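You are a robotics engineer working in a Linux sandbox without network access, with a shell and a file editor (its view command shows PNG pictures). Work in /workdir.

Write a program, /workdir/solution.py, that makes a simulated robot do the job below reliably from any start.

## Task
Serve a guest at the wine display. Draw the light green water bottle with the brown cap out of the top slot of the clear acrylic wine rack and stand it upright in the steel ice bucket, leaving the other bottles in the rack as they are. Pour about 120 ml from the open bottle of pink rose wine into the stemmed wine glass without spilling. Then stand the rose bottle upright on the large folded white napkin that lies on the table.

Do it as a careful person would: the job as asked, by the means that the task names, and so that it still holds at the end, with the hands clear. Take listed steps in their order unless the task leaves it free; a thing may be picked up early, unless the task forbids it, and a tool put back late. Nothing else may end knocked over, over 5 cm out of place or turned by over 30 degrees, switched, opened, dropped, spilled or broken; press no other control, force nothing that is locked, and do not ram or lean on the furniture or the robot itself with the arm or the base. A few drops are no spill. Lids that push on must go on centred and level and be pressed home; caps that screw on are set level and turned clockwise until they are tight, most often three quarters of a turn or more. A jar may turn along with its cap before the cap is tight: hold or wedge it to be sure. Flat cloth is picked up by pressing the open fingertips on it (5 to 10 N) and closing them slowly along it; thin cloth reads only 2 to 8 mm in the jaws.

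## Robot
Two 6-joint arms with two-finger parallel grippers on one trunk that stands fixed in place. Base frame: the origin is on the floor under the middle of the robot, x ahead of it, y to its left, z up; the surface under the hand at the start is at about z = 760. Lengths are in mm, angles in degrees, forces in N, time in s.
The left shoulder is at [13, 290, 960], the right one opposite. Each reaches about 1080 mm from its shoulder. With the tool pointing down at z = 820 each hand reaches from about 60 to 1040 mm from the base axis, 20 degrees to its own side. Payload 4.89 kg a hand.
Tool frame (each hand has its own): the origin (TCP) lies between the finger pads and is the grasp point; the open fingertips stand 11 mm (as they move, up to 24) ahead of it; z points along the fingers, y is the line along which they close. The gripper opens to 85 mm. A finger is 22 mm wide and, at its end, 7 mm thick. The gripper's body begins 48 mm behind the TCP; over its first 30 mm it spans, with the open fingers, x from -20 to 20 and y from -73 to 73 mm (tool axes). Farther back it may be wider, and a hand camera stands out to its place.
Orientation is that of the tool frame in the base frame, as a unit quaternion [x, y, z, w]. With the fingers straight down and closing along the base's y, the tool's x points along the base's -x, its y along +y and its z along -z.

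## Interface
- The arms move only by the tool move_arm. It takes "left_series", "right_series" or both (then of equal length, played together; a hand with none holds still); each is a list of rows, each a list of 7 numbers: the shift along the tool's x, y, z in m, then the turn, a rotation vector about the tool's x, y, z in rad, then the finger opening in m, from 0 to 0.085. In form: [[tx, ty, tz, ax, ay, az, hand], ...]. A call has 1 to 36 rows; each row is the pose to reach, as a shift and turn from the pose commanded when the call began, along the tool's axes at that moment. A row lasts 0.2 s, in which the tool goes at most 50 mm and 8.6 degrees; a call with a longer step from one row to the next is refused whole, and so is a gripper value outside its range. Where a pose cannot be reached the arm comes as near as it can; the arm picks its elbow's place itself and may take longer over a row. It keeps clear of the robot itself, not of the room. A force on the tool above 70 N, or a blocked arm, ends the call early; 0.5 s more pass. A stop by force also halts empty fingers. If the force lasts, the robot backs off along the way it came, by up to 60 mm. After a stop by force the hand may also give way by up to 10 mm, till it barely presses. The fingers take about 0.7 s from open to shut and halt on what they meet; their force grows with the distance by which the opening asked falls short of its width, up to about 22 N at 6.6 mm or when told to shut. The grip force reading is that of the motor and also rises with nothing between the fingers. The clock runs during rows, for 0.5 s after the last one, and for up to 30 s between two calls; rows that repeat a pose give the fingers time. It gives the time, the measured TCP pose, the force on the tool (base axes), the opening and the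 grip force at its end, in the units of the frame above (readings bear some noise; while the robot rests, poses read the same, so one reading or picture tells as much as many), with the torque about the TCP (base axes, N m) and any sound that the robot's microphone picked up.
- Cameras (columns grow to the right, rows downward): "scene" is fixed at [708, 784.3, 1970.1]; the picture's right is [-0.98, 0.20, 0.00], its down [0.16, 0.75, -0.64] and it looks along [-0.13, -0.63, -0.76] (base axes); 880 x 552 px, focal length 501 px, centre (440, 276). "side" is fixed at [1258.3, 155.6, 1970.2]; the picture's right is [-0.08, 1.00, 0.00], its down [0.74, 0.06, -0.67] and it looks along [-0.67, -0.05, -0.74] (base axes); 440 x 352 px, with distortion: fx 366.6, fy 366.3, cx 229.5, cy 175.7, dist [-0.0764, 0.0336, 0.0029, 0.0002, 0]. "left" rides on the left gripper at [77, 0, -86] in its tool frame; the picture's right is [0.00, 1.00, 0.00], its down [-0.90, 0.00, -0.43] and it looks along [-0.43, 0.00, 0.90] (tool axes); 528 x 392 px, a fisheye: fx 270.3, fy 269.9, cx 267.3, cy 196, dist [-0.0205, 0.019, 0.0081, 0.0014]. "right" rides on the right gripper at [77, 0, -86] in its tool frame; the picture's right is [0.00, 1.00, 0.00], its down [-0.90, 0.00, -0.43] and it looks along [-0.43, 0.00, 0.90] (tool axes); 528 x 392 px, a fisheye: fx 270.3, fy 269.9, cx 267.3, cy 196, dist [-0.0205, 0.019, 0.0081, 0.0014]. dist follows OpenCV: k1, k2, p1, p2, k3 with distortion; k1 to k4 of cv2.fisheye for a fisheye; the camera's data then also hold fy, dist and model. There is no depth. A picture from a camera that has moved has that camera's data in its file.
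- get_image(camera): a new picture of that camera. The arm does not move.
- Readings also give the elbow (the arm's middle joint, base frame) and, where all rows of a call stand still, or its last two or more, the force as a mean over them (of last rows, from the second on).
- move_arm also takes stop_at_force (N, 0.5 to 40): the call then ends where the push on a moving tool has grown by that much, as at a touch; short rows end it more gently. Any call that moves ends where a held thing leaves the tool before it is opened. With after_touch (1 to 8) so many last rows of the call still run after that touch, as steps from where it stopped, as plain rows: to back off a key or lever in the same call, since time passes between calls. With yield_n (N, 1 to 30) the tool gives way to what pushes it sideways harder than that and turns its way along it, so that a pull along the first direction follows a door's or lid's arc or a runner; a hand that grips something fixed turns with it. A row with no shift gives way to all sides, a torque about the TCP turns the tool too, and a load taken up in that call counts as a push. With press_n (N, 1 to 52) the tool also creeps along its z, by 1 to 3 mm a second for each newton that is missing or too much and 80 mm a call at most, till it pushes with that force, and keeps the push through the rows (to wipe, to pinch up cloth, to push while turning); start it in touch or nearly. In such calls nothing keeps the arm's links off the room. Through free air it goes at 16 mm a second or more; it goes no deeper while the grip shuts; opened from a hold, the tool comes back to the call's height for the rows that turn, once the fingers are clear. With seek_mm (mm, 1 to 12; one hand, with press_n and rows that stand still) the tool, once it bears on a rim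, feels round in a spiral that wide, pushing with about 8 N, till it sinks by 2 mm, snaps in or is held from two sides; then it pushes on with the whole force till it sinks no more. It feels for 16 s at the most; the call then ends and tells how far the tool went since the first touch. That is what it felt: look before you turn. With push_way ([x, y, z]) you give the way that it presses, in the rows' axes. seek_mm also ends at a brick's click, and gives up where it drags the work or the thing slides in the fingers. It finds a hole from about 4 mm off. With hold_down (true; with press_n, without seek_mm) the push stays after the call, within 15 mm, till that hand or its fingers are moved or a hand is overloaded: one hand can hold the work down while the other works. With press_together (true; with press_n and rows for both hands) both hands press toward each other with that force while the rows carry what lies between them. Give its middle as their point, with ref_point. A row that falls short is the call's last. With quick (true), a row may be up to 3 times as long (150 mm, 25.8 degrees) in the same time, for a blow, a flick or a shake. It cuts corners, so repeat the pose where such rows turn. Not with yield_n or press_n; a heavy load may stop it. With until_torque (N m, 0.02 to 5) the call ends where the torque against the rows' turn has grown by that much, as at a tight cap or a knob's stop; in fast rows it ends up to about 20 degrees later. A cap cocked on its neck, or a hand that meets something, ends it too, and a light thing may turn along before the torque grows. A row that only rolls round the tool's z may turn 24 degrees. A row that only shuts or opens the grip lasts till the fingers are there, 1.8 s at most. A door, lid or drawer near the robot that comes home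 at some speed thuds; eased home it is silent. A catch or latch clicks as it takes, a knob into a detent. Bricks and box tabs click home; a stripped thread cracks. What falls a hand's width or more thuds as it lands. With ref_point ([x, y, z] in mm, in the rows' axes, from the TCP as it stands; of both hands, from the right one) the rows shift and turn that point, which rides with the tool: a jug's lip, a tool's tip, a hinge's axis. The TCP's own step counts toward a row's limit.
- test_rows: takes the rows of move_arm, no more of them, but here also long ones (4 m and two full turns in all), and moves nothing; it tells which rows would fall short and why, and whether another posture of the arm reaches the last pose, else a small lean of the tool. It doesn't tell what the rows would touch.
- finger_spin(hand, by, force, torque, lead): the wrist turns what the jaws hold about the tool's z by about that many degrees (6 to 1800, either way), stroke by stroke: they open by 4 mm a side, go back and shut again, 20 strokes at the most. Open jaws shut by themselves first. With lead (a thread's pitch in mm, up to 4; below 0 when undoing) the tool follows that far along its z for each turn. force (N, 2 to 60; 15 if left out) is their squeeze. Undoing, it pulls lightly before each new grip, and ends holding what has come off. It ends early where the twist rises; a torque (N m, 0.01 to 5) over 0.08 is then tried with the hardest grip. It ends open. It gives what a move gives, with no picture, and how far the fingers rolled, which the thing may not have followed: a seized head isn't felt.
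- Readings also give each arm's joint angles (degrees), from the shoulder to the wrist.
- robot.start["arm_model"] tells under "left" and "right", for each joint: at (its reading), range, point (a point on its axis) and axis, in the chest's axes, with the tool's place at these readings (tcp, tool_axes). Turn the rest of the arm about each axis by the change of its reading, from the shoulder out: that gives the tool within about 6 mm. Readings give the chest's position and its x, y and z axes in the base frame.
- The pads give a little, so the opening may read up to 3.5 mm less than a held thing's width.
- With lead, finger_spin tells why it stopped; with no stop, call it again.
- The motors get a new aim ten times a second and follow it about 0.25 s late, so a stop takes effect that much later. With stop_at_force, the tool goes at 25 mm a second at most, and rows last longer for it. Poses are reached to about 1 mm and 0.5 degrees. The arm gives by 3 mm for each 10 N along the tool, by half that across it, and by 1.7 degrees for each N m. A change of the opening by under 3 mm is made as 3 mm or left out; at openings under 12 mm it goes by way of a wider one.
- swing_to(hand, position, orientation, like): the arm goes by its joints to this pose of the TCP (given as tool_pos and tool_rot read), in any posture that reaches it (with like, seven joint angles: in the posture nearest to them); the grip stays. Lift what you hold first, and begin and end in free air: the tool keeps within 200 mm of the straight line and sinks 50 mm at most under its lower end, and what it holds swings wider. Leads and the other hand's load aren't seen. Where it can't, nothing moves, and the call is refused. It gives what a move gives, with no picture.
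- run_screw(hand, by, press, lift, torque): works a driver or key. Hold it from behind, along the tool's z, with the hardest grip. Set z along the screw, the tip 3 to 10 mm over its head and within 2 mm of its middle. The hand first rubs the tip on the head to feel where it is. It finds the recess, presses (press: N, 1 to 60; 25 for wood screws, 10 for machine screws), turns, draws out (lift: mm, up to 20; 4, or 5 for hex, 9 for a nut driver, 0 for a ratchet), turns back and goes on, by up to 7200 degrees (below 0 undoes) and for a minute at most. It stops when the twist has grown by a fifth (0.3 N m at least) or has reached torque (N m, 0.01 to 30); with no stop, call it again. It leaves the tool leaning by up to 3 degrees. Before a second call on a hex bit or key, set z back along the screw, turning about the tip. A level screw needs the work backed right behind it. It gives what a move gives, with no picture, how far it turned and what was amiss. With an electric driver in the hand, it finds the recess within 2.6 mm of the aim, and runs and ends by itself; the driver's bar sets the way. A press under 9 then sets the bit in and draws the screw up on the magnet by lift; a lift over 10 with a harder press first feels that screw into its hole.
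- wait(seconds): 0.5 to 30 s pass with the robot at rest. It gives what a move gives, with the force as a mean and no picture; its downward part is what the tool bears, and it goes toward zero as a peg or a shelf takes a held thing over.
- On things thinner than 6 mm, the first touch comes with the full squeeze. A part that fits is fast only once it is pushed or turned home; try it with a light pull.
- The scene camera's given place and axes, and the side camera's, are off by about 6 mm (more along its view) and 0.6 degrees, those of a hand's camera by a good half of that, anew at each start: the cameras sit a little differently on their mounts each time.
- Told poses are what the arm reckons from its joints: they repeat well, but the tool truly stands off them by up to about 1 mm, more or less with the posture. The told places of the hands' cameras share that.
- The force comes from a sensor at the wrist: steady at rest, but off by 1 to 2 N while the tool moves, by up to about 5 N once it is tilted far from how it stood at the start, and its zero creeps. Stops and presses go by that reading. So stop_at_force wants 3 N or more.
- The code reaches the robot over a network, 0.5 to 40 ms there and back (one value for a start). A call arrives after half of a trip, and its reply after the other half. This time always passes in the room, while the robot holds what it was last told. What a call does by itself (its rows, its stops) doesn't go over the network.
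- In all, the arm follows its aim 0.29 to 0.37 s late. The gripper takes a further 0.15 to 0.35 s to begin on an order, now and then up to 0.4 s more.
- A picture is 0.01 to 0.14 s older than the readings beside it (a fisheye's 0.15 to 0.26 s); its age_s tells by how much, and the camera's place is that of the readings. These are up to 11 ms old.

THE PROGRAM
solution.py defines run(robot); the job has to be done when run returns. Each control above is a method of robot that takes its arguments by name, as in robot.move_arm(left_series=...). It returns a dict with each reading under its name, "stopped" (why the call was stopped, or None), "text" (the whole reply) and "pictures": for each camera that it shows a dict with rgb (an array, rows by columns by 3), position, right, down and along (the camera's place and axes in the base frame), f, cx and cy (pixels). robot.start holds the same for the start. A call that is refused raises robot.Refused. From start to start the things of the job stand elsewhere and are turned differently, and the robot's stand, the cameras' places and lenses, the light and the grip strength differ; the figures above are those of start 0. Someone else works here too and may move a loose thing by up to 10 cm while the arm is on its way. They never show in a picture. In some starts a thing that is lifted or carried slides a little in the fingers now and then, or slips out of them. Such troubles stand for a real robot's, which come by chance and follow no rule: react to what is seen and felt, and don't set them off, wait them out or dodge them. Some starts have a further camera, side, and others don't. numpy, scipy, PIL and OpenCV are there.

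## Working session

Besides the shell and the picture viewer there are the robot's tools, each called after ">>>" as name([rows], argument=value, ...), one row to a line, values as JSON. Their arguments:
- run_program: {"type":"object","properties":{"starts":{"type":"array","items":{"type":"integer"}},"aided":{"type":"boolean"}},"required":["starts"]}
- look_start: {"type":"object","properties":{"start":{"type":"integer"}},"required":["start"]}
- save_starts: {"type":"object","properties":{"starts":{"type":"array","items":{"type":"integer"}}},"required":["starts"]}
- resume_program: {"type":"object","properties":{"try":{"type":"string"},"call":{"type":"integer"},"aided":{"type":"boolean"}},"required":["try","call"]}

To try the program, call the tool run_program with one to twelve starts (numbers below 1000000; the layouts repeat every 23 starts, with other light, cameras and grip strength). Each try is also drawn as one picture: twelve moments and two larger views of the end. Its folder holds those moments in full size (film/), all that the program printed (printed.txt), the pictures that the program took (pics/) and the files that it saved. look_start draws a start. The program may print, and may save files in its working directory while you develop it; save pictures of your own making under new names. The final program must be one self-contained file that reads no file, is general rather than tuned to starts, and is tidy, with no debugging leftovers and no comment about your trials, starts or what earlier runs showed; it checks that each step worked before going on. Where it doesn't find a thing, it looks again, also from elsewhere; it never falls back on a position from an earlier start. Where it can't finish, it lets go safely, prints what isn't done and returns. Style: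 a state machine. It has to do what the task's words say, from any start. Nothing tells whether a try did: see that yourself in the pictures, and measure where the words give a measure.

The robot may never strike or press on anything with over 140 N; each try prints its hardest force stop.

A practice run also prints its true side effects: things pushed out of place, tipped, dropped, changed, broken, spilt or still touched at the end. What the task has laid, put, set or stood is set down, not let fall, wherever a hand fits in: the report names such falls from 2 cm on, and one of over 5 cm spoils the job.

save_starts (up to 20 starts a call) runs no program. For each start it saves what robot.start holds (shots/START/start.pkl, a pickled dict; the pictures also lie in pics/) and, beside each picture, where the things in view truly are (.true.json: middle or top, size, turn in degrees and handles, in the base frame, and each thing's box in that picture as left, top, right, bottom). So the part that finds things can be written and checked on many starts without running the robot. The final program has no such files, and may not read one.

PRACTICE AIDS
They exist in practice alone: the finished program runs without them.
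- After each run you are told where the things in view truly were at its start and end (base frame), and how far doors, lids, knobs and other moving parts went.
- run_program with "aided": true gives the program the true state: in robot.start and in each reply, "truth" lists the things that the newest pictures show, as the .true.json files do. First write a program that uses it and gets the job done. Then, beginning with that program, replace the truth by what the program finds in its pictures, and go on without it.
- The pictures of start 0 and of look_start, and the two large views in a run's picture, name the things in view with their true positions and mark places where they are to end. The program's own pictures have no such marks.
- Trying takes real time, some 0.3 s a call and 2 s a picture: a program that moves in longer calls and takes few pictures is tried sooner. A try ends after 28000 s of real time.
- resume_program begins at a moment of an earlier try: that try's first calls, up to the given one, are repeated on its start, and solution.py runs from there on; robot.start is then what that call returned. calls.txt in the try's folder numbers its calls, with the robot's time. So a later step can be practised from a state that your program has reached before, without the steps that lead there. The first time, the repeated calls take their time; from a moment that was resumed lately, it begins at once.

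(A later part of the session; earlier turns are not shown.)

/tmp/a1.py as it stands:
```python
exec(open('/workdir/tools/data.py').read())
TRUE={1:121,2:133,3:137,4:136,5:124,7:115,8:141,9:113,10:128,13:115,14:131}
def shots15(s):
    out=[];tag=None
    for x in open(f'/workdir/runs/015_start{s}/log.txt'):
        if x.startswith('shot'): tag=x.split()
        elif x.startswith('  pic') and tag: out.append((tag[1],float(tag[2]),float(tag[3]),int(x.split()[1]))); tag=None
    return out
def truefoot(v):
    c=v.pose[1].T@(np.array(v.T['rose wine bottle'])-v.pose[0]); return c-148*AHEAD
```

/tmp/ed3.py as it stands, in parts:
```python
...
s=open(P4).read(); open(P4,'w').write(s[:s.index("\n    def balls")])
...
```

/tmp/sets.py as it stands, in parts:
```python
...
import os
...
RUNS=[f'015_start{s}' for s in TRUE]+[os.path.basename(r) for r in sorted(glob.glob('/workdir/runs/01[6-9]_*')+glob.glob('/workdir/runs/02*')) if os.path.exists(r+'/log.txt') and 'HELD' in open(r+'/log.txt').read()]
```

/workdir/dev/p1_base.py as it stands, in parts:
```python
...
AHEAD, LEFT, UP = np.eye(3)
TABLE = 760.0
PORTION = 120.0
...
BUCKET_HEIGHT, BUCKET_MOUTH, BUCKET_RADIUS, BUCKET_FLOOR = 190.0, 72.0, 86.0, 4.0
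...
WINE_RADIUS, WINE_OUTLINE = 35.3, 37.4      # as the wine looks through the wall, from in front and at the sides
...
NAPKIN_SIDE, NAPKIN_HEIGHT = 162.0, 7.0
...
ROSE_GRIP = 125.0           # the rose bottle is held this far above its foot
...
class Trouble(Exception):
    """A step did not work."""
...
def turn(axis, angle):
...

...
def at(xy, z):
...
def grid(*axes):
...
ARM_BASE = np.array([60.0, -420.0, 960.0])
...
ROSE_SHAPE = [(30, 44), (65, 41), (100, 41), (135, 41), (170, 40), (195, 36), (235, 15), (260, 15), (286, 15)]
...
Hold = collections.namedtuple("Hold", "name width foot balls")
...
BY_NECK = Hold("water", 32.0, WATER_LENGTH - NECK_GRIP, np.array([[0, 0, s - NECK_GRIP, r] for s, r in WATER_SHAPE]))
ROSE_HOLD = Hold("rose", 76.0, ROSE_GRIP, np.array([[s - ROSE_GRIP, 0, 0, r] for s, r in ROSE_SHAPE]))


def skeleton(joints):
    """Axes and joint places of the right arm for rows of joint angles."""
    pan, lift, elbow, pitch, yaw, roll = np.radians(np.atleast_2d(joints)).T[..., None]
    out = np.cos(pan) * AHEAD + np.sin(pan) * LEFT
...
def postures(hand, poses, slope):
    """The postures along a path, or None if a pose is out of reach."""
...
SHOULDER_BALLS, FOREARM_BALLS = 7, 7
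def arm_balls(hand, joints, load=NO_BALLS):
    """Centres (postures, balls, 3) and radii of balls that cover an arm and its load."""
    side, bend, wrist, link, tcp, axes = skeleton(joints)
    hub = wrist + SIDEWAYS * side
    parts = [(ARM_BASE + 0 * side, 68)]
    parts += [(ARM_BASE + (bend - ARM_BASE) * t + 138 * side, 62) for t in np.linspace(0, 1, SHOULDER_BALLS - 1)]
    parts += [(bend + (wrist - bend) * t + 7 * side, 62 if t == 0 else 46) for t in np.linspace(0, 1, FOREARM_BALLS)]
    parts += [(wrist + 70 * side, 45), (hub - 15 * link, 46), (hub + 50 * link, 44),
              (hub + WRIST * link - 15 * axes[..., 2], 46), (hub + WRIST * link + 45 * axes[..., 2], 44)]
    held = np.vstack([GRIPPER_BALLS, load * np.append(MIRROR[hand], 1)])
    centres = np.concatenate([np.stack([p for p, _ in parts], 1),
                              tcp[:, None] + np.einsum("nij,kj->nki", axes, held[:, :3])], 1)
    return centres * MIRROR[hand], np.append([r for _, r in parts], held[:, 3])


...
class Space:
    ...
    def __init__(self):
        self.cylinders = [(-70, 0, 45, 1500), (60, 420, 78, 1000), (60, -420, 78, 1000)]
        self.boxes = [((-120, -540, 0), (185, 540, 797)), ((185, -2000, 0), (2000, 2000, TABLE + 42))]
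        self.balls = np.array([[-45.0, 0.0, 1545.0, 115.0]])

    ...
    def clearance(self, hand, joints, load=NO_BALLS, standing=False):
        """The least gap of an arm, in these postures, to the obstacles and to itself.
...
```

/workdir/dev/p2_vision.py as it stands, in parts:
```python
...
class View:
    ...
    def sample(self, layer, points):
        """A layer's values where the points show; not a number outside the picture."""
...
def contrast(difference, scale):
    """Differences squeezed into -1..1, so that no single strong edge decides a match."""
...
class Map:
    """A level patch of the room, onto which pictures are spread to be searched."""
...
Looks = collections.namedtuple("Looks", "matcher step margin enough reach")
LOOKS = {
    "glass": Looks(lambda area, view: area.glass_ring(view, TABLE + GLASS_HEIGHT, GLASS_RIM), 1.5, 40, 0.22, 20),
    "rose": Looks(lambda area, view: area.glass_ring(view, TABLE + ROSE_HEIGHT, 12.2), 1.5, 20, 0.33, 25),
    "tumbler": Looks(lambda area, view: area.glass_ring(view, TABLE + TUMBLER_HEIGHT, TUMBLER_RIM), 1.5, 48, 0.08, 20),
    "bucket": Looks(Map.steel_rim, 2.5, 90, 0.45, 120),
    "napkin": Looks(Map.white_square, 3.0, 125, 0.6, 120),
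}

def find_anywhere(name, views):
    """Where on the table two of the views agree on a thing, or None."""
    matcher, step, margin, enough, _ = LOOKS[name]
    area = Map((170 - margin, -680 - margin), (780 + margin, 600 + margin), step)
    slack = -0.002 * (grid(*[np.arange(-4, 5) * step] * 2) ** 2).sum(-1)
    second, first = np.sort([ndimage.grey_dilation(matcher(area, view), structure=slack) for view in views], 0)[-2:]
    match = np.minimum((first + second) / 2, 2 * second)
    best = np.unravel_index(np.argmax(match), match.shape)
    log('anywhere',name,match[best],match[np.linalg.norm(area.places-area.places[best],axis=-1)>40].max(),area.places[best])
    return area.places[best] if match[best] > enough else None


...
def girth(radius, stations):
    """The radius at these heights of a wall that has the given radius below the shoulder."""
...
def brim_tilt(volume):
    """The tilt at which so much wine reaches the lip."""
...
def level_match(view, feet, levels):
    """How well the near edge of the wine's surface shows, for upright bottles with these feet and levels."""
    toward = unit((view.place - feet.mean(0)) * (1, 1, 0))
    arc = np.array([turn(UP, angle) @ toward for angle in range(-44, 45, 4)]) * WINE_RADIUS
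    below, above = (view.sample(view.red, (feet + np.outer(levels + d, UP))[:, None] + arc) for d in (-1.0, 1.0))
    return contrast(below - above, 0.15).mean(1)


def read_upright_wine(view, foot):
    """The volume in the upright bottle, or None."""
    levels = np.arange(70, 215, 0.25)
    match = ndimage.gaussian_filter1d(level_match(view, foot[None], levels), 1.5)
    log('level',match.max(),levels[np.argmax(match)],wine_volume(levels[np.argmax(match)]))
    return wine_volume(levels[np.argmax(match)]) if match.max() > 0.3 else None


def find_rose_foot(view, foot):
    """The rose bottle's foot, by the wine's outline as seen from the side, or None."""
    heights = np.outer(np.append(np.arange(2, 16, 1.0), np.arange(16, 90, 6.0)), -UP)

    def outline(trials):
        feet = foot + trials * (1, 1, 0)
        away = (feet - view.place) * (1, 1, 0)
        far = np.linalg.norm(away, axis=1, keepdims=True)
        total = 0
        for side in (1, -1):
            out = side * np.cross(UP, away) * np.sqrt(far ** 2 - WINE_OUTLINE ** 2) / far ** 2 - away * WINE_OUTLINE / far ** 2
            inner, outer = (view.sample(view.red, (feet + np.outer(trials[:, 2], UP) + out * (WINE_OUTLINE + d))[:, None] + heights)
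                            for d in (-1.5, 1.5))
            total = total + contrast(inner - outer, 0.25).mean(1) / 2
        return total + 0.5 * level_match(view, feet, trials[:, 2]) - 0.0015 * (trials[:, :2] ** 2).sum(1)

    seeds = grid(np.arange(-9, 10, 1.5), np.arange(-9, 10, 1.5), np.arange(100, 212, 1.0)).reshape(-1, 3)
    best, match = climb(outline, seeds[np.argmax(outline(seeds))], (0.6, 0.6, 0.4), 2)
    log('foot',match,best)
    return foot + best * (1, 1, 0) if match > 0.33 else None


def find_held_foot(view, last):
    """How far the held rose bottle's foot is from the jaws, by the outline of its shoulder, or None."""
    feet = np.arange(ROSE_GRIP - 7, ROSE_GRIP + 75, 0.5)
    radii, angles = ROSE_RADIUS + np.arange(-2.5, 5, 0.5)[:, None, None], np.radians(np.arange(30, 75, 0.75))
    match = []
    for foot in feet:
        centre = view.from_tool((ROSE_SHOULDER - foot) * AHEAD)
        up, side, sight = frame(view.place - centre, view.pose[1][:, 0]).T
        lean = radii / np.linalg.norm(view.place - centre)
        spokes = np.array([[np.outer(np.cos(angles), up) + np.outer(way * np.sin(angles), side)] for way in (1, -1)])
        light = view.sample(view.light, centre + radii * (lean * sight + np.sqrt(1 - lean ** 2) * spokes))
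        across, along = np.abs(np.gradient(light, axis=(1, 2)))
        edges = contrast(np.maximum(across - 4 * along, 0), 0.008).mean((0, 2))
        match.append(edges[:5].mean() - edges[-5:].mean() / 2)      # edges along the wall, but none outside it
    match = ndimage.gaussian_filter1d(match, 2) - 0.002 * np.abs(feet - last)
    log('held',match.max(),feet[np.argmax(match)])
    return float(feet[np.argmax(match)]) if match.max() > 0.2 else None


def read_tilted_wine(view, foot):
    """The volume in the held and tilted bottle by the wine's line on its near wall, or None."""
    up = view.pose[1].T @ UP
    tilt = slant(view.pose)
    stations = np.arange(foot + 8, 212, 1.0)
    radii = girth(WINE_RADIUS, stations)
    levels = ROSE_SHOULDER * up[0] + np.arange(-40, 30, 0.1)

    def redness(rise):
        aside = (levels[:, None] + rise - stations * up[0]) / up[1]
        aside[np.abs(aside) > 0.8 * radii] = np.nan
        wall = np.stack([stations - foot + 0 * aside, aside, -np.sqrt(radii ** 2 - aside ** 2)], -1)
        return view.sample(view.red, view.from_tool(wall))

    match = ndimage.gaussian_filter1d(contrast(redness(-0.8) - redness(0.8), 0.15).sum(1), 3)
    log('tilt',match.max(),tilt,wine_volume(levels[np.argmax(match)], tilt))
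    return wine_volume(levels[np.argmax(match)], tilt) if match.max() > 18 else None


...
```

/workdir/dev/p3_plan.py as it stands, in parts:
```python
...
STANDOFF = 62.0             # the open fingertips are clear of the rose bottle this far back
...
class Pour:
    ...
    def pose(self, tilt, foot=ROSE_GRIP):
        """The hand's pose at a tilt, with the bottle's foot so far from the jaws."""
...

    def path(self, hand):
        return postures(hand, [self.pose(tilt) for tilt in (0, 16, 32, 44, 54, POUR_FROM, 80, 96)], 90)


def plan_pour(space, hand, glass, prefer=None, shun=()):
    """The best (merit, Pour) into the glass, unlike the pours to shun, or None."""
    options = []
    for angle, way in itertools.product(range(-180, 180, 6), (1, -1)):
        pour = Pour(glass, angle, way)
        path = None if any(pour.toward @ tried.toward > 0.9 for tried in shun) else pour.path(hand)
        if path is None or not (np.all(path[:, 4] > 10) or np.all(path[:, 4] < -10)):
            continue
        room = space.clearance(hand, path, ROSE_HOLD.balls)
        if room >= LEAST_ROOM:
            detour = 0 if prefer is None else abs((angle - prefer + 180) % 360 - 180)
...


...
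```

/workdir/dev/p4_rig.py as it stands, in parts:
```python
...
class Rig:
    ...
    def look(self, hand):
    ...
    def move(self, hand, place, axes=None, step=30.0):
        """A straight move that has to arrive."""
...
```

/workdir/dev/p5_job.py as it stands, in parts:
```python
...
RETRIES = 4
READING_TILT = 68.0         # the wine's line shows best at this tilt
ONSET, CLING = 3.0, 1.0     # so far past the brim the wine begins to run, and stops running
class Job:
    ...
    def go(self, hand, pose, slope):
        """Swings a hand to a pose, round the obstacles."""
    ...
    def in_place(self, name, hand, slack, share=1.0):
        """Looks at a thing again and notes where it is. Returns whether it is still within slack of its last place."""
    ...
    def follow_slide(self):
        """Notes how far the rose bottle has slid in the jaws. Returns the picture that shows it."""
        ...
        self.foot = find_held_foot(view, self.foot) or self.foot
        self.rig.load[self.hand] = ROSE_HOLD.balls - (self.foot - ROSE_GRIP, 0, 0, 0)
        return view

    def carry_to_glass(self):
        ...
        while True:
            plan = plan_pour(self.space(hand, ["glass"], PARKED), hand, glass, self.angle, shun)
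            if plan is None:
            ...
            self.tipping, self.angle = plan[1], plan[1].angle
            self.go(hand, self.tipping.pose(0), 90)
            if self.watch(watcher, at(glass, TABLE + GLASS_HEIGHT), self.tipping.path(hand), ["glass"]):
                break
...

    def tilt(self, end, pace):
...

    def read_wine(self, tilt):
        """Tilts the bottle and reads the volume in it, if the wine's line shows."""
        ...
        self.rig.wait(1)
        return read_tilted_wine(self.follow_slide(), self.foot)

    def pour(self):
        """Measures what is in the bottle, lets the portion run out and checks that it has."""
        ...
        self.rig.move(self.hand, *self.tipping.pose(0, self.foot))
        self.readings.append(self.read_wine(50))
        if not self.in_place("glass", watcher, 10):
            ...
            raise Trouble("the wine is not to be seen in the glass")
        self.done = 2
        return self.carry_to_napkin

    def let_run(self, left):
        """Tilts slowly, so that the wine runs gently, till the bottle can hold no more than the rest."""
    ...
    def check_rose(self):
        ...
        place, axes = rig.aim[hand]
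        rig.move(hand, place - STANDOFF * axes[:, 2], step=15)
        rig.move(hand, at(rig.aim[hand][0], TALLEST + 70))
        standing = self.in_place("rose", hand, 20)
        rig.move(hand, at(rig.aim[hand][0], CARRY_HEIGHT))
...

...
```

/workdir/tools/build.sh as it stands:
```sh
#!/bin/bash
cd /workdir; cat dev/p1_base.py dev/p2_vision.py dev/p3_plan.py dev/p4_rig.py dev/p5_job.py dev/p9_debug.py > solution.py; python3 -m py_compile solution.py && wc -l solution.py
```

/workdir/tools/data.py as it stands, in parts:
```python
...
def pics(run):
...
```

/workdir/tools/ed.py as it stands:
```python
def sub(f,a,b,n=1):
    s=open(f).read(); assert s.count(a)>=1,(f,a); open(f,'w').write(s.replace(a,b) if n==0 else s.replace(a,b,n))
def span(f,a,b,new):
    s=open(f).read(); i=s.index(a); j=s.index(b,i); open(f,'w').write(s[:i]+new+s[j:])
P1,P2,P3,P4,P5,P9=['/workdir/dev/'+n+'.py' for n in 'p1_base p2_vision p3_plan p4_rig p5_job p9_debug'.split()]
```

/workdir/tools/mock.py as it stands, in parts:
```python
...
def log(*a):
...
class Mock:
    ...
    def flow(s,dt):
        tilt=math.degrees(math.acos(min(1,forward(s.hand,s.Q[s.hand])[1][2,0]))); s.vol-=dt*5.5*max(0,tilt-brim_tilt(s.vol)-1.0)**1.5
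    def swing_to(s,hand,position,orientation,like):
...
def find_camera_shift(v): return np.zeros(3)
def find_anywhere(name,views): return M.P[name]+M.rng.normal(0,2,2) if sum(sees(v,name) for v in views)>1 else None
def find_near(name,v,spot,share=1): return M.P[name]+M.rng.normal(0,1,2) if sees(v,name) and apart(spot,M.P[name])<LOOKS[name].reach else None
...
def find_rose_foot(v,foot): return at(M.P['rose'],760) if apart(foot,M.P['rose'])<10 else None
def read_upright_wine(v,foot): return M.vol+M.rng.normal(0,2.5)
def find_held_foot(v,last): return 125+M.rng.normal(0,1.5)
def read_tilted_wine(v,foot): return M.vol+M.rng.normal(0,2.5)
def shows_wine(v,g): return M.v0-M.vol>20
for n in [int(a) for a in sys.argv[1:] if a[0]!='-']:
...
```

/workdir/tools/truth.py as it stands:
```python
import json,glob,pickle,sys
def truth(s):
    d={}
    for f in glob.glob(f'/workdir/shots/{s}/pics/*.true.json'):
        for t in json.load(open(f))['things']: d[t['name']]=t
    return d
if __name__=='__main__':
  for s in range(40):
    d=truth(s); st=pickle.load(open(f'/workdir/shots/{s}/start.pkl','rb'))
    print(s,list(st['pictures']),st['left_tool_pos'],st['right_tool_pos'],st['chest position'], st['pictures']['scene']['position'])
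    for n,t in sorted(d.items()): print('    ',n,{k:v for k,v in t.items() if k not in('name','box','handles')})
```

```bash
cd /workdir; cat > /tmp/ed4.py <<'E'
exec(open('/workdir/tools/ed.py').read())
sub(P1,"(2000, 2000, TABLE + 42))]","(2000, 2000, TABLE + 14))]")
sub(P1,"parts += [(ARM_BASE + (bend - ARM_BASE) * t + 138 * side, 62) for t in np.linspace(0, 1, SHOULDER_BALLS - 1)]",
"parts += [(ARM_BASE + (bend - ARM_BASE) * t + 138 * side, 80 if t == 0 else 62)\n              for t in np.linspace(0, 1, SHOULDER_BALLS - 1)]")
sub(P2,'''    arc = np.array([turn(UP, angle) @ toward for angle in range(-44, 45, 4)]) * WINE_RADIUS
    below, above = (view.sample(view.red, (feet + np.outer(levels + d, UP))[:, None] + arc) for d in (-1.0, 1.0))
''','''    arc = np.array([turn(UP, angle) @ toward for angle in range(-44, 45, 4)])
    below, above = (view.sample(view.red, (feet + np.outer(z, UP))[:, None] + arc * girth(WINE_RADIUS, z)[:, None, None])
                    for z in (levels - 1, levels + 1))
''')
sub(P2,"levels = np.arange(70, 215, 0.25)","levels = np.arange(70, 218, 0.25)")
span(P2,"    heights = np.outer(np.append","    seeds = grid(np.arange(-9",'''    depths = np.append(np.arange(2, 16, 1.0), np.arange(16, 90, 6.0))

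    def outline(trials):
        feet, heights = foot + trials * (1, 1, 0), trials[:, 2:] - depths
        away = (feet - view.place)[:, None] * (1, 1, 0)
        far, radii = np.linalg.norm(away, axis=-1, keepdims=True), girth(WINE_OUTLINE, heights)[..., None]
        total = 0
        for side in (1, -1):
            out = (side * np.cross(UP, away) * np.sqrt(far ** 2 - radii ** 2) - away * radii) / far ** 2
            inner, outer = (view.sample(view.red, feet[:, None] + heights[..., None] * UP + out * (radii + d)) for d in (-1.5, 1.5))
            total = total + contrast(inner - outer, 0.25).mean(1) / 2
        return total + 0.5 * level_match(view, feet, trials[:, 2]) - 0.0015 * (trials[:, :2] ** 2).sum(1)

''')
sub(P2,"np.arange(100, 212, 1.0)","np.arange(100, 216, 1.0)")
sub(P2,"if match.max() > 0.2 else None","if match.max() > 0.12 else None")
sub(P2,"def read_tilted_wine(view, foot):","def read_tilted_wine(view, foot, enough):")
sub(P2,"if match.max() > 18 else None","if match.max() > enough else None")
sub(P2,"def shows_wine(",'''def agreed(volumes):
    """The mean of the largest group of readings that agree, or None. False lines lie low in the wine."""
    volumes = sorted((volume for volume in volumes if volume), reverse=True)
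    group = max(([v for v in volumes if abs(v - volume) < 15] for volume in volumes), key=len, default=[])
    return float(np.mean(group)) if len(group) > 1 else None


def shows_wine(''')
sub(P2,'''def find_anywhere(name, views):
    """Where on the table two of the views agree on a thing, or None."""''','''def find_anywhere(name, views, bucket=None):
    """Where on the table, outside the bucket, two of the views agree on a thing, or None."""''')
sub(P2,'''    match = np.minimum((first + second) / 2, 2 * second)
''','''    match = np.minimum((first + second) / 2, 2 * second)
    if bucket is not None and name != "bucket":
        match[np.linalg.norm(area.places - bucket, axis=-1) < BUCKET_RADIUS] = 0
''')
sub(P2,'''    "bucket": Looks(Map.steel_rim, 2.5, 90, 0.45, 120),
''','')
sub(P2,'''LOOKS = {
''','''LOOKS = {
    "bucket": Looks(Map.steel_rim, 2.5, 90, 0.45, 120),
''')
sub(P5,"find_anywhere(name, views)",'find_anywhere(name, views, self.spots.get("bucket"))',0)
sub(P3,'''    def path(self, hand):
        return postures(hand, [self.pose(tilt) for''','''    def path(self, hand, foot):
        return postures(hand, [self.pose(tilt, foot) for''')
sub(P3,"def plan_pour(space, hand, glass, prefer=None, shun=()):","def plan_pour(space, hand, glass, foot=ROSE_GRIP, prefer=None, shun=()):")
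sub(P3,"else pour.path(hand)","else pour.path(hand, foot)")
sub(P3,"space.clearance(hand, path, ROSE_HOLD.balls)","space.clearance(hand, path, rose_balls(foot))")
sub(P1,'''ROSE_HOLD = Hold("rose", 76.0, ROSE_GRIP, np.array([[s - ROSE_GRIP, 0, 0, r] for s, r in ROSE_SHAPE]))
''','''ROSE_HOLD = Hold("rose", 76.0, ROSE_GRIP, np.array([[s - ROSE_GRIP, 0, 0, r] for s, r in ROSE_SHAPE]))


def rose_balls(foot):
    return ROSE_HOLD.balls - (foot - ROSE_GRIP, 0, 0, 0)
''')
sub(P5,"ROSE_HOLD.balls - (self.foot - ROSE_GRIP, 0, 0, 0)","rose_balls(self.foot)")
sub(P5,"hand, glass, self.angle, shun)","hand, glass, self.foot, self.angle, shun)")
sub(P5,"self.go(hand, self.tipping.pose(0), 90)","self.go(hand, self.tipping.pose(0, self.foot), 90)")
sub(P5,"self.tipping.path(hand), [","self.tipping.path(hand, self.foot), [")
sub(P5,'''    def read_wine(self, tilt):''','''    def read_wine(self, tilt, enough=10):''')
sub(P5,"read_tilted_wine(self.follow_slide(), self.foot)","read_tilted_wine(self.follow_slide(), self.foot, enough)")
span(P5,"        self.readings.append(self.read_wine(50))","        self.done = 2",'''        self.readings.append(self.read_wine(WATCHING_TILT))
        if not self.in_place("glass", watcher, 10):
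            raise Trouble("the glass is not under the lip")
        left = self.read_wine(READING_TILT, 10 if self.full is None else 18)
        if self.full is None:
            self.readings.append(left)
            left = self.full = agreed(self.readings)
            log('V0',self.full,np.array(self.readings,float))
            if self.full is None:
                raise Trouble("the wine's level is not clear")
            self.rest = self.full - PORTION
        if left and left > self.rest + 30:
            self.let_run(left)
            left = self.read_wine(READING_TILT, 18)
        log('POURED',left and self.full-left)
        if left and self.full - left < PORTION - 35:
            self.rest -= PORTION - (self.full - left)
            raise Trouble("too little wine has run out")
        self.tilt(WATCHING_TILT, 3)
        if not shows_wine(self.rig.look(watcher), self.spots["glass"]):
            raise Trouble("the wine is not to be seen in the glass")
        self.tilt(0, 3.5)
''')
sub(P5,"READING_TILT = 68.0 ","WATCHING_TILT = 50.0        # up to this tilt the bottle's neck does not veil the glass\nREADING_TILT = 68.0 ")
sub(P5,'''        rig.move(hand, place - STANDOFF * axes[:, 2], step=15)
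''','''        rig.move(hand, place - STANDOFF * axes[:, 2], step=15)
        x=read_upright_wine(rig.look(hand), at(place, TABLE+NAPKIN_HEIGHT)); log('AFTER',x and self.full-x)
''')
M='/workdir/tools/mock.py'
sub(M,"def find_anywhere(name,views)","def find_anywhere(name,views,b=None)")
sub(M,"def read_tilted_wine(v,foot)","def read_tilted_wine(v,foot,e)")
sub(M,"dt*5.5*max(0,tilt-brim_tilt(s.vol)-1.0)**1.5","dt*10*max(0,tilt-brim_tilt(s.vol)-1.0)")
E
python3 /tmp/ed4.py && tools/build.sh; cat > /tmp/a12.py <<'E'
exec(open('/tmp/sets.py').read())
rng=np.random.default_rng(0)
for run in RUNS+['014_start0','014_start11','014_start18']:
    ps=[(n) for st,n,h in pics(run) if st=='grip_rose']
    for n in ps[::2]:
        v=PV(run,n); foot=at(v.T['rose wine bottle'],v.T['rose wine bottle'][2]-148); R=[]
        for d in ((0,0),(4,-3),(-4,4)):
            f=find_rose_foot(v,foot+at(d,0)); R.append((None if f is None else (v.pose[1].T@(f-foot))[1:],'%.2f %.0f'%(DEBUG[-1][1],DEBUG[-1][2][2])))
        print(run,*[x for r in R for x in r])
E
python3 /tmp/a12.py; (timeout 450 python3 tools/mock.py -v $(seq 0 10) > /tmp/m1.txt 2>&1 & timeout 450 python3 tools/mock.py -v $(seq 11 22) > /tmp/m2.txt 2>&1; wait; cat /tmp/m1.txt /tmp/m2.txt | grep -v "STATE\|POURED\|served" | sed 's/np.float64//g' | cut -c1-60 | awk '{printf "%s | ", $0} /ok|FAIL/{print ""}' | tr -s ' ' | sed -E 's/([0-9]\.[0-9])[0-9]+/\1/g')
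```

```text
1388 solution.py
015_start1 [-1.3  2.6] 0.79 185 [-1.2  3.1] 0.76 184 [-1.4  2.2] 0.75 185
015_start2 [0.3 3.5] 0.61 186 [1.1 4.2] 0.59 186 [-0.6  1.3] 0.57 187
015_start3 [-0.4 -0.6] 0.95 194 [-0.3 -1.6] 0.93 194 [-0.5  0.8] 0.91 194
015_start4 [ 1.9 -0.1] 0.67 152 [ 2.1 -0.7] 0.66 152 [1.7 1. ] 0.60 151
015_start5 [ 0.6 -1.8] 0.92 198 [ 0.5 -3.1] 0.92 198 [-1.4  5.2] 0.88 198
015_start7 [-1.1 -1.3] 0.68 172 [-1.3 -2.7] 0.66 172 [-1.4  1.3] 0.63 171
015_start8 [-1.9  4.4] 0.51 171 [ 2.9 -0.3] 0.47 173 [-2.3  4.5] 0.50 171
015_start9 [ 0.7 -0.2] 0.67 162 [0.8 0.4] 0.64 161 [ 0.5 -0.5] 0.61 162
015_start10 [ 2.7 -0.1] 0.59 204 [2.9 0.9] 0.59 204 [ 2.5 -0.9] 0.51 204
015_start13 [ 0.1 -0.7] 0.90 195 [ 0.1 -1.9] 0.88 195 [0.1 0.7] 0.85 195
015_start14 [0.1 1.1] 0.62 168 [0.2 0.8] 0.58 168 [-0.1  1.7] 0.57 168
016_start1 [-1.2  3.1] 0.81 184 [-1.1  3.7] 0.78 184 [-1.6  2.2] 0.78 184
016_start12 [-2.1  2.7] 0.59 156 [ 0.1 -4. ] 0.54 158 [-2.3  3.1] 0.59 156
016_start6 [ 0.9 -0.9] 0.75 210 [0.7 0.1] 0.70 210 [ 0.9 -1.9] 0.73 210
016_start6 [ 0.6 -1.2] 0.74 210 [0.3 0.1] 0.70 210 [ 0.7 -1.9] 0.72 210
016_start63 [ 0.8 -1.3] 0.65 151 [ 0.8 -1. ] 0.62 150 [ 0.6 -1.4] 0.59 151
016_start89 [1.7 3.4] 0.66 178 [2.  4.7] 0.67 178 [1.5 3.3] 0.58 178
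016_start89 [-0.4 -1.3] 0.87 148 [-0.4 -2. ] 0.84 148 [-0.5 -0.4] 0.82 147
014_start0 [-1.3 -1.5] 0.56 179 [-1.2  1.1] 0.49 169 [-1.8  0.4] 0.53 169
014_start11 [-0.3  0.3] 0.60 186 [-0.2 -1.4] 0.57 186 [1.6 6.9] 0.57 185
014_start18 [-1.  1.] 0.55 158 [-0.8  2.3] 0.51 157 [-1.6 -0.8] 0.52 158
 choose (45.0, 'right', 90) | pour plan 44.4 72 1 | napkin plan (43.6, 100) | 0 ok 112 right (1, 'take_body', 'right') t 228 calls 119 pic | 
 choose (45.0, 'right', 65) | pour plan 44.6 78 1 | napkin plan (44.9, 80) | 1 ok 111 right (1, 'take_body', 'right') t 211 calls 111 pic | 
 choose ((40.4), 'right', 130) | pour plan 44.5 144 1 | napkin plan (44.4, 155) | 2 ok 112 right (1, 'take_body', 'right') t 198 calls 105 pic | 
 choose (45.0, 'right', 135) | pour plan 44.9 132 1 | napkin plan (43.9, 110) | 3 ok 110 right (1, 'take_body', 'right') t 201 calls 106 pic | 
 choose (45.0, 'right', 70) | pour plan 44.8 66 1 | napkin plan (43.8, 90) | 4 ok 116 right (1, 'take_body', 'right') t 224 calls 115 pic | 
 choose (33.6, 'right', 150) | pour plan 31.2 72 1 | napkin plan (44.3, 85) | 5 ok 115 right (1, 'take_body', 'right') t 221 calls 115 pic | 
 choose ((21.3), 'left', -100) | pour plan 42.6 -24 -1 | napkin plan (41.7, -30) | 6 ok 114 left (1, 'take_body', 'right') t 218 calls 114 pics | 
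 choose (45.0, 'right', 150) | pour plan 45.0 150 1 | napkin plan (44.2, 165) | 7 ok 116 right (1, 'take_body', 'right') t 203 calls 107 pic | 
 choose (43.7, 'right', 145) | pour plan 44.7 138 1 | napkin plan (41.8, 100) | 8 ok 112 right (1, 'take_body', 'right') t 203 calls 107 pic | 
 choose ((41.2), 'right', 70) | pour plan 44.9 72 1 | napkin plan (43.3, 105) | 9 ok 115 right (1, 'take_body', 'right') t 220 calls 114 pic | 
 choose ((44.4), 'right', 120) | pour plan 45.0 120 1 | napkin plan (44.2, 105) | 10 ok 114 right (1, 'take_body', 'right') t 206 calls 105 pi | 
 choose ((43.8), 'right', 145) | pour plan 42.4 96 1 | napkin plan (44.9, 95) | 11 ok 110 right (1, 'take_body', 'right') t 207 calls 108 pi | 
 choose ((35.5), 'right', 110) | pour plan 44.1 108 1 | napkin plan (44.9, 110) | 12 ok 109 right (1, 'take_body', 'right') t 215 calls 113 pi | 
 choose (42.0, 'right', 10) | pour plan 44.9 12 1 | pour plan 44.8 18 -1 | napkin plan (40.1, 115) | 13 ok 116 right (1, 'take_body', 'right') t 230 calls 119 pi | 
 choose (45.0, 'right', 80) | pour plan 44.9 78 1 | napkin plan (43.9, 100) | 14 ok 116 right (1, 'take_body', 'right') t 224 calls 116 pi | 
 choose (28.2, 'right', 120) | pour plan 44.4 102 1 | napkin plan (27.6, 115) | 15 ok 112 right (1, 'take_body', 'right') t 206 calls 108 pi | 
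 choose (45.0, 'right', 75) | pour plan 44.9 72 1 | napkin plan (44.1, 90) | 16 ok 110 right (1, 'take_body', 'right') t 222 calls 116 pi | 
 choose (45.0, 'right', 35) | pour plan 44.4 54 1 | napkin plan (43.4, 85) | 17 ok 115 right (1, 'take_body', 'right') t 219 calls 114 pi | 
 choose ((39.7), 'right', 65) | pour plan 44.4 84 1 | napkin plan (44.9, 85) | 18 ok 109 right (1, 'take_body', 'right') t 205 calls 108 pi | 
 choose (23.0, 'right', 35) | pour plan 44.9 36 1 | napkin plan (22.6, 155) | 19 ok 117 right (1, 'take_body', 'right') t 213 calls 113 pi | 
 choose (45.0, 'right', 80) | pour plan 44.4 60 1 | napkin plan (44.2, 75) | 20 ok 115 right (1, 'take_body', 'right') t 219 calls 116 pi | 
 choose (45.0, 'right', 140) | pour plan 44.9 138 1 | napkin plan (44.1, 120) | 22 ok 112 right (1, 'take_body', 'right') t 201 calls 106 pi | 
```

>>> run_program(starts=[117,141,165,189,214,238,262,286,312,336,360,384], aided=true)

```text
start 117: the program ran to its end; ended at 235 s after 137 calls; force stops 0; side effects: none; picture: runs/017_start117/film.png
truly, at the start (base frame, mm): mineral water bottle middle [796.0, -3.0, 1203.0], turned 90.0 degrees; wine bucket top [433.0, 176.0, 764.0], turned 81.0 degrees; rose wine bottle middle [227.0, 72.0, 908.0], turned 90.0 degrees; wine glass middle [512.0, -57.0, 862.0], turned -25.0 degrees; folded napkin middle [322.0, -143.0, 763.0], turned -28.0 degrees; screw cap middle [662.0, -3.0, 1202.0], turned 90.0 degrees
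truly, at the end (base frame, mm): mineral water bottle middle [436.0, 175.0, 904.0], turned 134.0 degrees; rose wine bottle middle [314.0, -140.0, 915.0], turned 110.0 degrees; wine glass middle [512.0, -57.0, 862.0], turned -25.0 degrees; folded napkin middle [322.0, -143.0, 763.0], turned -28.0 degrees
truly, parts that move: ice bucket handle turns from 93 (shut) to -93 (open) degrees: 93 at the start, 93 to 93 on the way, 93 at the end
The guest is served.

start 141: the program ran to its end; ended at 242 s after 141 calls; force stops 0; side effects: none; picture: runs/017_start141/film.png
truly, at the start (base frame, mm): mineral water bottle middle [846.0, -3.0, 1203.0], turned 90.0 degrees; wine bucket top [475.0, 161.0, 764.0], turned -79.0 degrees; rose wine bottle middle [308.0, -38.0, 908.0], turned 171.0 degrees; wine glass middle [517.0, -18.0, 862.0], turned -122.0 degrees; folded napkin middle [382.0, -295.0, 763.0], turned -65.0 degrees
truly, at the end (base frame, mm): mineral water bottle middle [483.0, 161.0, 904.0], turned 134.0 degrees; rose wine bottle middle [378.0, -290.0, 915.0], turned 152.0 degrees; wine glass middle [517.0, -18.0, 862.0], turned -122.0 degrees; folded napkin middle [382.0, -295.0, 763.0], turned -65.0 degrees
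truly, parts that move: ice bucket handle turns from 93 (shut) to -93 (open) degrees: 93 at the start, 93 to 93 on the way, 93 at the end
The guest is served.

start 165: the program ran to its end; ended at 255 s after 148 calls; force stops 0; side effects: none; picture: runs/017_start165/film.png
truly, at the start (base frame, mm): mineral water bottle middle [846.0, -53.0, 1203.0], turned 90.0 degrees; wine bucket top [430.0, 239.0, 764.0], turned 25.0 degrees; rose wine bottle middle [483.0, 42.0, 908.0], turned 54.0 degrees; wine glass middle [624.0, -104.0, 862.0], turned 153.0 degrees; folded napkin middle [355.0, -189.0, 763.0], turned -155.0 degrees; screw cap middle [712.0, -53.0, 1202.0], turned 90.0 degrees; foil capsule middle [719.0, -129.0, 979.0], turned 90.0 degrees; foil capsule middle [734.0, -53.0, 1051.0], turned 90.0 degrees; screw cap middle [703.0, 24.0, 1127.0], turned 90.0 degrees; cocktail napkin middle [901.0, -131.0, 1321.0], its own corners [[848.0, -81.0, 1319.0], [847.0, -83.0, 1320.0], [848.0, -84.0, 1320.0], [850.0, -82.0, 1321.0]], 26% lying open; marble board middle [901.0, -73.0, 1312.0], turned -88.0 degrees
truly, at the end (base frame, mm): mineral water bottle middle [436.0, 238.0, 904.0], turned 133.0 degrees; rose wine bottle middle [351.0, -180.0, 915.0], turned 73.0 degrees; wine glass middle [624.0, -104.0, 862.0], turned 153.0 degrees; folded napkin middle [355.0, -189.0, 763.0], turned -155.0 degrees
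truly, parts that move: ice bucket handle turns from 93 (shut) to -93 (open) degrees: 93 at the start, 93 to 93 on the way, 93 at the end
The guest is served.

start 189: the program ran to its end; ended at 241 s after 150 calls; force stops 0; side effects: none; picture: runs/017_start189/film.png
truly, at the start (base frame, mm): mineral water bottle middle [846.0, -103.0, 1203.0], turned 90.0 degrees; wine bucket top [327.0, 293.0, 764.0], turned -28.0 degrees; rose wine bottle middle [361.0, -121.0, 908.0], turned -111.0 degrees; wine glass middle [658.0, 8.0, 862.0], turned -177.0 degrees; folded napkin middle [371.0, -325.0, 763.0], turned -16.0 degrees
truly, at the end (base frame, mm): mineral water bottle middle [324.0, 292.0, 904.0], turned 133.0 degrees; rose wine bottle middle [370.0, -319.0, 915.0], turned -177.0 degrees; wine glass middle [658.0, 8.0, 862.0], turned -177.0 degrees; folded napkin middle [371.0, -325.0, 763.0], turned -16.0 degrees; screw cap middle [324.0, 292.0, 1038.0], turned 133.0 degrees
truly, parts that move: ice bucket handle turns from 93 (shut) to -93 (open) degrees: 93 at the start, 93 to 93 on the way, 93 at the end
The guest is served.

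start 214: the program ran to its end; ended at 295 s after 189 calls; force stops 0; side effects: none; picture: runs/017_start214/film.png
truly, at the start (base frame, mm): mineral water bottle middle [846.0, -53.0, 1203.0], turned 90.0 degrees; wine bucket top [358.0, 285.0, 764.0], turned 90.0 degrees; rose wine bottle middle [280.0, -21.0, 908.0], turned 29.0 degrees; wine glass middle [576.0, -31.0, 862.0], turned -164.0 degrees; folded napkin middle [366.0, -261.0, 763.0], turned 47.0 degrees
truly, at the end (base frame, mm): mineral water bottle middle [356.0, 279.0, 904.0], turned 132.0 degrees; rose wine bottle middle [477.0, -194.0, 908.0], turned 51.0 degrees; wine glass middle [576.0, -31.0, 862.0], turned -164.0 degrees; folded napkin middle [361.0, -270.0, 763.0], turned 46.0 degrees; screw cap middle [356.0, 279.0, 1038.0], turned 132.0 degrees
truly, parts that move: ice bucket handle turns from 93 (shut) to -93 (open) degrees: 93 at the start, 93 to 93 on the way, 93 at the end
lift_rose: the right arm was stopped: stopped in row 5 (right hand): the held thing left the tool; the commanded pose is now the measured one
pour: the wine is not to be seen in the glass
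recover: the bottle was stopped while tilting: stopped in row 7 (right hand): the held thing left the tool; the commanded pose is now the measured one
reach_rose: the rose bottle is not where it was
reach_rose: the rose bottle is not where it was
reach_rose: the rose bottle is not where it was
reach_rose: the rose bottle is not where it was
reach_rose: the rose bottle is not where it was
Not done: the wine is poured; the rose bottle stands on the napkin

start 238: the program ran to its end; ended at 233 s after 138 calls; force stops 0; side effects: none; picture: runs/017_start238/film.png
truly, at the start (base frame, mm): mineral water bottle middle [846.0, -3.0, 1203.0], turned 90.0 degrees; wine bucket top [441.0, 357.0, 764.0], turned -101.0 degrees; rose wine bottle middle [298.0, 65.0, 908.0], turned -168.0 degrees; wine glass middle [620.0, 8.0, 862.0], turned -6.0 degrees; folded napkin middle [341.0, -408.0, 763.0], turned 138.0 degrees
truly, at the end (base frame, mm): mineral water bottle middle [439.0, 352.0, 904.0], turned 132.0 degrees; rose wine bottle middle [336.0, -404.0, 915.0], turned 145.0 degrees; wine glass middle [620.0, 8.0, 862.0], turned -6.0 degrees; folded napkin middle [341.0, -408.0, 763.0], turned 138.0 degrees
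truly, parts that move: ice bucket handle turns from 93 (shut) to -93 (open) degrees: 93 at the start, 93 to 93 on the way, 93 at the end
The guest is served.

start 262: the program ran to its end; ended at 237 s after 146 calls; force stops 0; side effects: none; picture: runs/017_start262/film.png
truly, at the start (base frame, mm): mineral water bottle middle [846.0, -3.0, 1203.0], turned 90.0 degrees; wine bucket top [424.0, 317.0, 764.0], turned -54.0 degrees; rose wine bottle middle [562.0, -21.0, 908.0], turned 105.0 degrees; wine glass middle [517.0, 94.0, 862.0], turned 95.0 degrees; folded napkin middle [321.0, -219.0, 763.0], turned 48.0 degrees; screw cap middle [712.0, -3.0, 1202.0], turned 90.0 degrees; foil capsule middle [719.0, -79.0, 979.0], turned 90.0 degrees; foil capsule middle [734.0, -3.0, 1051.0], turned 90.0 degrees; screw cap middle [703.0, 74.0, 1127.0], turned 90.0 degrees; cocktail napkin middle [901.0, -81.0, 1321.0], its own corners [[848.0, -31.0, 1319.0], [847.0, -33.0, 1320.0], [848.0, -34.0, 1320.0], [850.0, -32.0, 1321.0]], 26% lying open
truly, at the end (base frame, mm): mineral water bottle middle [420.0, 313.0, 904.0], turned 135.0 degrees; rose wine bottle middle [317.0, -219.0, 915.0], turned 135.0 degrees; wine glass middle [517.0, 94.0, 862.0], turned 95.0 degrees; folded napkin middle [321.0, -219.0, 763.0], turned 48.0 degrees; screw cap middle [420.0, 313.0, 1038.0], turned 135.0 degrees
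truly, parts that move: ice bucket handle turns from 93 (shut) to -93 (open) degrees: 93 at the start, 93 to 93 on the way, 93 at the end; middle table drawer slides from 0 (shut) to 330 (open) mm: 0 at the start, 0 to 0 on the way, 0 at the end; right table drawer slides from 0 (shut) to 330 (open) mm: 0 at the start, 0 to 0 on the way, 0 at the end
The guest is served.

start 286: the program ran to its end; ended at 234 s after 137 calls; force stops 0; side effects: none; picture: runs/017_start286/film.png
truly, at the start (base frame, mm): mineral water bottle middle [896.0, -53.0, 1203.0], turned 90.0 degrees; wine bucket top [505.0, 172.0, 764.0], turned 20.0 degrees; rose wine bottle middle [417.0, -21.0, 908.0], turned -54.0 degrees; wine glass middle [596.0, -3.0, 862.0], turned -23.0 degrees; folded napkin middle [390.0, -416.0, 763.0], turned 59.0 degrees
truly, at the end (base frame, mm): mineral water bottle middle [503.0, 167.0, 904.0], turned 132.0 degrees; rose wine bottle middle [382.0, -411.0, 915.0], turned -59.0 degrees; wine glass middle [596.0, -3.0, 862.0], turned -23.0 degrees; folded napkin middle [390.0, -416.0, 763.0], turned 59.0 degrees
truly, parts that move: ice bucket handle turns from 93 (shut) to -93 (open) degrees: 93 at the start, 93 to 93 on the way, 93 at the end
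The guest is served.

start 312: the program ran to its end; ended at 255 s after 151 calls; force stops 0; side effects: none; picture: runs/017_start312/film.png
truly, at the start (base frame, mm): mineral water bottle middle [846.0, -3.0, 1203.0], turned 90.0 degrees; wine bucket top [433.0, 336.0, 764.0], turned 175.0 degrees; rose wine bottle middle [430.0, -97.0, 908.0], turned 149.0 degrees; wine glass middle [622.0, -89.0, 862.0], turned 131.0 degrees; folded napkin middle [318.0, -288.0, 763.0], turned 9.0 degrees
truly, at the end (base frame, mm): mineral water bottle middle [431.0, 335.0, 904.0], turned 132.0 degrees; rose wine bottle middle [315.0, -282.0, 915.0], turned -87.0 degrees; wine glass middle [622.0, -89.0, 862.0], turned 131.0 degrees; folded napkin middle [318.0, -288.0, 763.0], turned 9.0 degrees
truly, parts that move: ice bucket handle turns from 93 (shut) to -93 (open) degrees: 93 at the start, 93 to 93 on the way, 93 at the end
The guest is served.

start 336: the program ran to its end; ended at 248 s after 148 calls; force stops 0; side effects: none; picture: runs/017_start336/film.png
truly, at the start (base frame, mm): mineral water bottle middle [846.0, 47.0, 1203.0], turned 90.0 degrees; wine bucket top [539.0, 274.0, 764.0], turned 173.0 degrees; rose wine bottle middle [361.0, 93.0, 908.0], turned 46.0 degrees; wine glass middle [520.0, 79.0, 862.0], turned -90.0 degrees; folded napkin middle [320.0, -167.0, 763.0], turned -172.0 degrees; screw cap middle [712.0, 47.0, 1202.0], turned 90.0 degrees; foil capsule middle [719.0, -29.0, 979.0], turned 90.0 degrees; foil capsule middle [734.0, 47.0, 1051.0], turned 90.0 degrees; tumbler middle [580.0, -360.0, 806.0], turned -90.0 degrees
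truly, at the end (base frame, mm): mineral water bottle middle [538.0, 276.0, 904.0], turned 133.0 degrees; rose wine bottle middle [321.0, -166.0, 915.0], turned 73.0 degrees; wine glass middle [520.0, 79.0, 862.0], turned -90.0 degrees; folded napkin middle [320.0, -167.0, 763.0], turned -172.0 degrees
truly, parts that move: ice bucket handle turns from 93 (shut) to -93 (open) degrees: 93 at the start, 93 to 93 on the way, 93 at the end
The guest is served.

start 360: the program ran to its end; ended at 238 s after 143 calls; force stops 0; side effects: none; picture: runs/017_start360/film.png
truly, at the start (base frame, mm): mineral water bottle middle [796.0, -3.0, 1203.0], turned 90.0 degrees; wine bucket top [417.0, 209.0, 764.0], turned -26.0 degrees; rose wine bottle middle [301.0, 27.0, 908.0], turned 86.0 degrees; wine glass middle [534.0, -106.0, 862.0], turned 102.0 degrees; folded napkin middle [306.0, -374.0, 763.0], turned -3.0 degrees; bottle opener middle [750.0, 325.0, 1247.0], turned -15.0 degrees; screw cap middle [653.0, 74.0, 1127.0], turned 90.0 degrees; screw cap middle [662.0, -3.0, 1202.0], turned 90.0 degrees; bottle stopper middle [735.0, 365.0, 1009.0], turned -102.0 degrees; wooden block sign middle [730.0, 530.0, 1265.0], turned -86.0 degrees; ice bucket handle middle [390.0, 157.0, 927.0], turned to 93.0 degrees (shut 93.0, open -93.0); foil capsule middle [669.0, -79.0, 979.0], turned 90.0 degrees; foil capsule middle [684.0, -3.0, 1051.0], turned 90.0 degrees; white wine bottle middle [798.0, 74.0, 1128.0], turned 90.0 degrees; ice bucket middle [417.0, 209.0, 855.0], turned -26.0 degrees; cocktail napkin middle [851.0, -81.0, 1321.0], its own corners [[798.0, -31.0, 1319.0], [797.0, -33.0, 1320.0], [798.0, -34.0, 1320.0], [800.0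, -32.0, 1321.0]], 26% lying open
truly, at the end (base frame, mm): mineral water bottle middle [415.0, 200.0, 904.0], turned 131.0 degrees; rose wine bottle middle [304.0, -369.0, 915.0], turned 88.0 degrees; wine glass middle [534.0, -106.0, 862.0], turned 102.0 degrees; folded napkin middle [306.0, -374.0, 763.0], turned -3.0 degrees
truly, parts that move: ice bucket handle turns from 93 (shut) to -93 (open) degrees: 93 at the start, 93 to 93 on the way, 93 at the end
The guest is served.

start 384: the program ran to its end; ended at 248 s after 149 calls; force stops 0; side effects: none; picture: runs/017_start384/film.png
truly, at the start (base frame, mm): mineral water bottle middle [846.0, -3.0, 1203.0], turned 90.0 degrees; wine bucket top [383.0, 274.0, 764.0], turned 175.0 degrees; rose wine bottle middle [399.0, 58.0, 908.0], turned 102.0 degrees; wine glass middle [636.0, -3.0, 862.0], turned -2.0 degrees; folded napkin middle [359.0, -232.0, 763.0], turned 95.0 degrees; screw cap middle [712.0, -3.0, 1202.0], turned 90.0 degrees; foil capsule middle [719.0, -79.0, 979.0], turned 90.0 degrees; foil capsule middle [734.0, -3.0, 1051.0], turned 90.0 degrees; screw cap middle [703.0, 74.0, 1127.0], turned 90.0 degrees; cocktail napkin middle [901.0, -81.0, 1321.0], its own corners [[848.0, -31.0, 1319.0], [847.0, -33.0, 1320.0], [848.0, -34.0, 1320.0], [850.0, -32.0, 1321.0]], 26% lying open
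truly, at the end (base frame, mm): mineral water bottle middle [383.0, 275.0, 904.0], turned 133.0 degrees; rose wine bottle middle [355.0, -228.0, 915.0], turned 116.0 degrees; wine glass middle [636.0, -3.0, 862.0], turned -2.0 degrees; folded napkin middle [359.0, -232.0, 763.0], turned 95.0 degrees; screw cap middle [383.0, 275.0, 1038.0], turned 133.0 degrees
truly, parts that move: ice bucket handle turns from 93 (shut) to -93 (open) degrees: 93 at the start, 93 to 93 on the way, 93 at the end
The guest is served.
```

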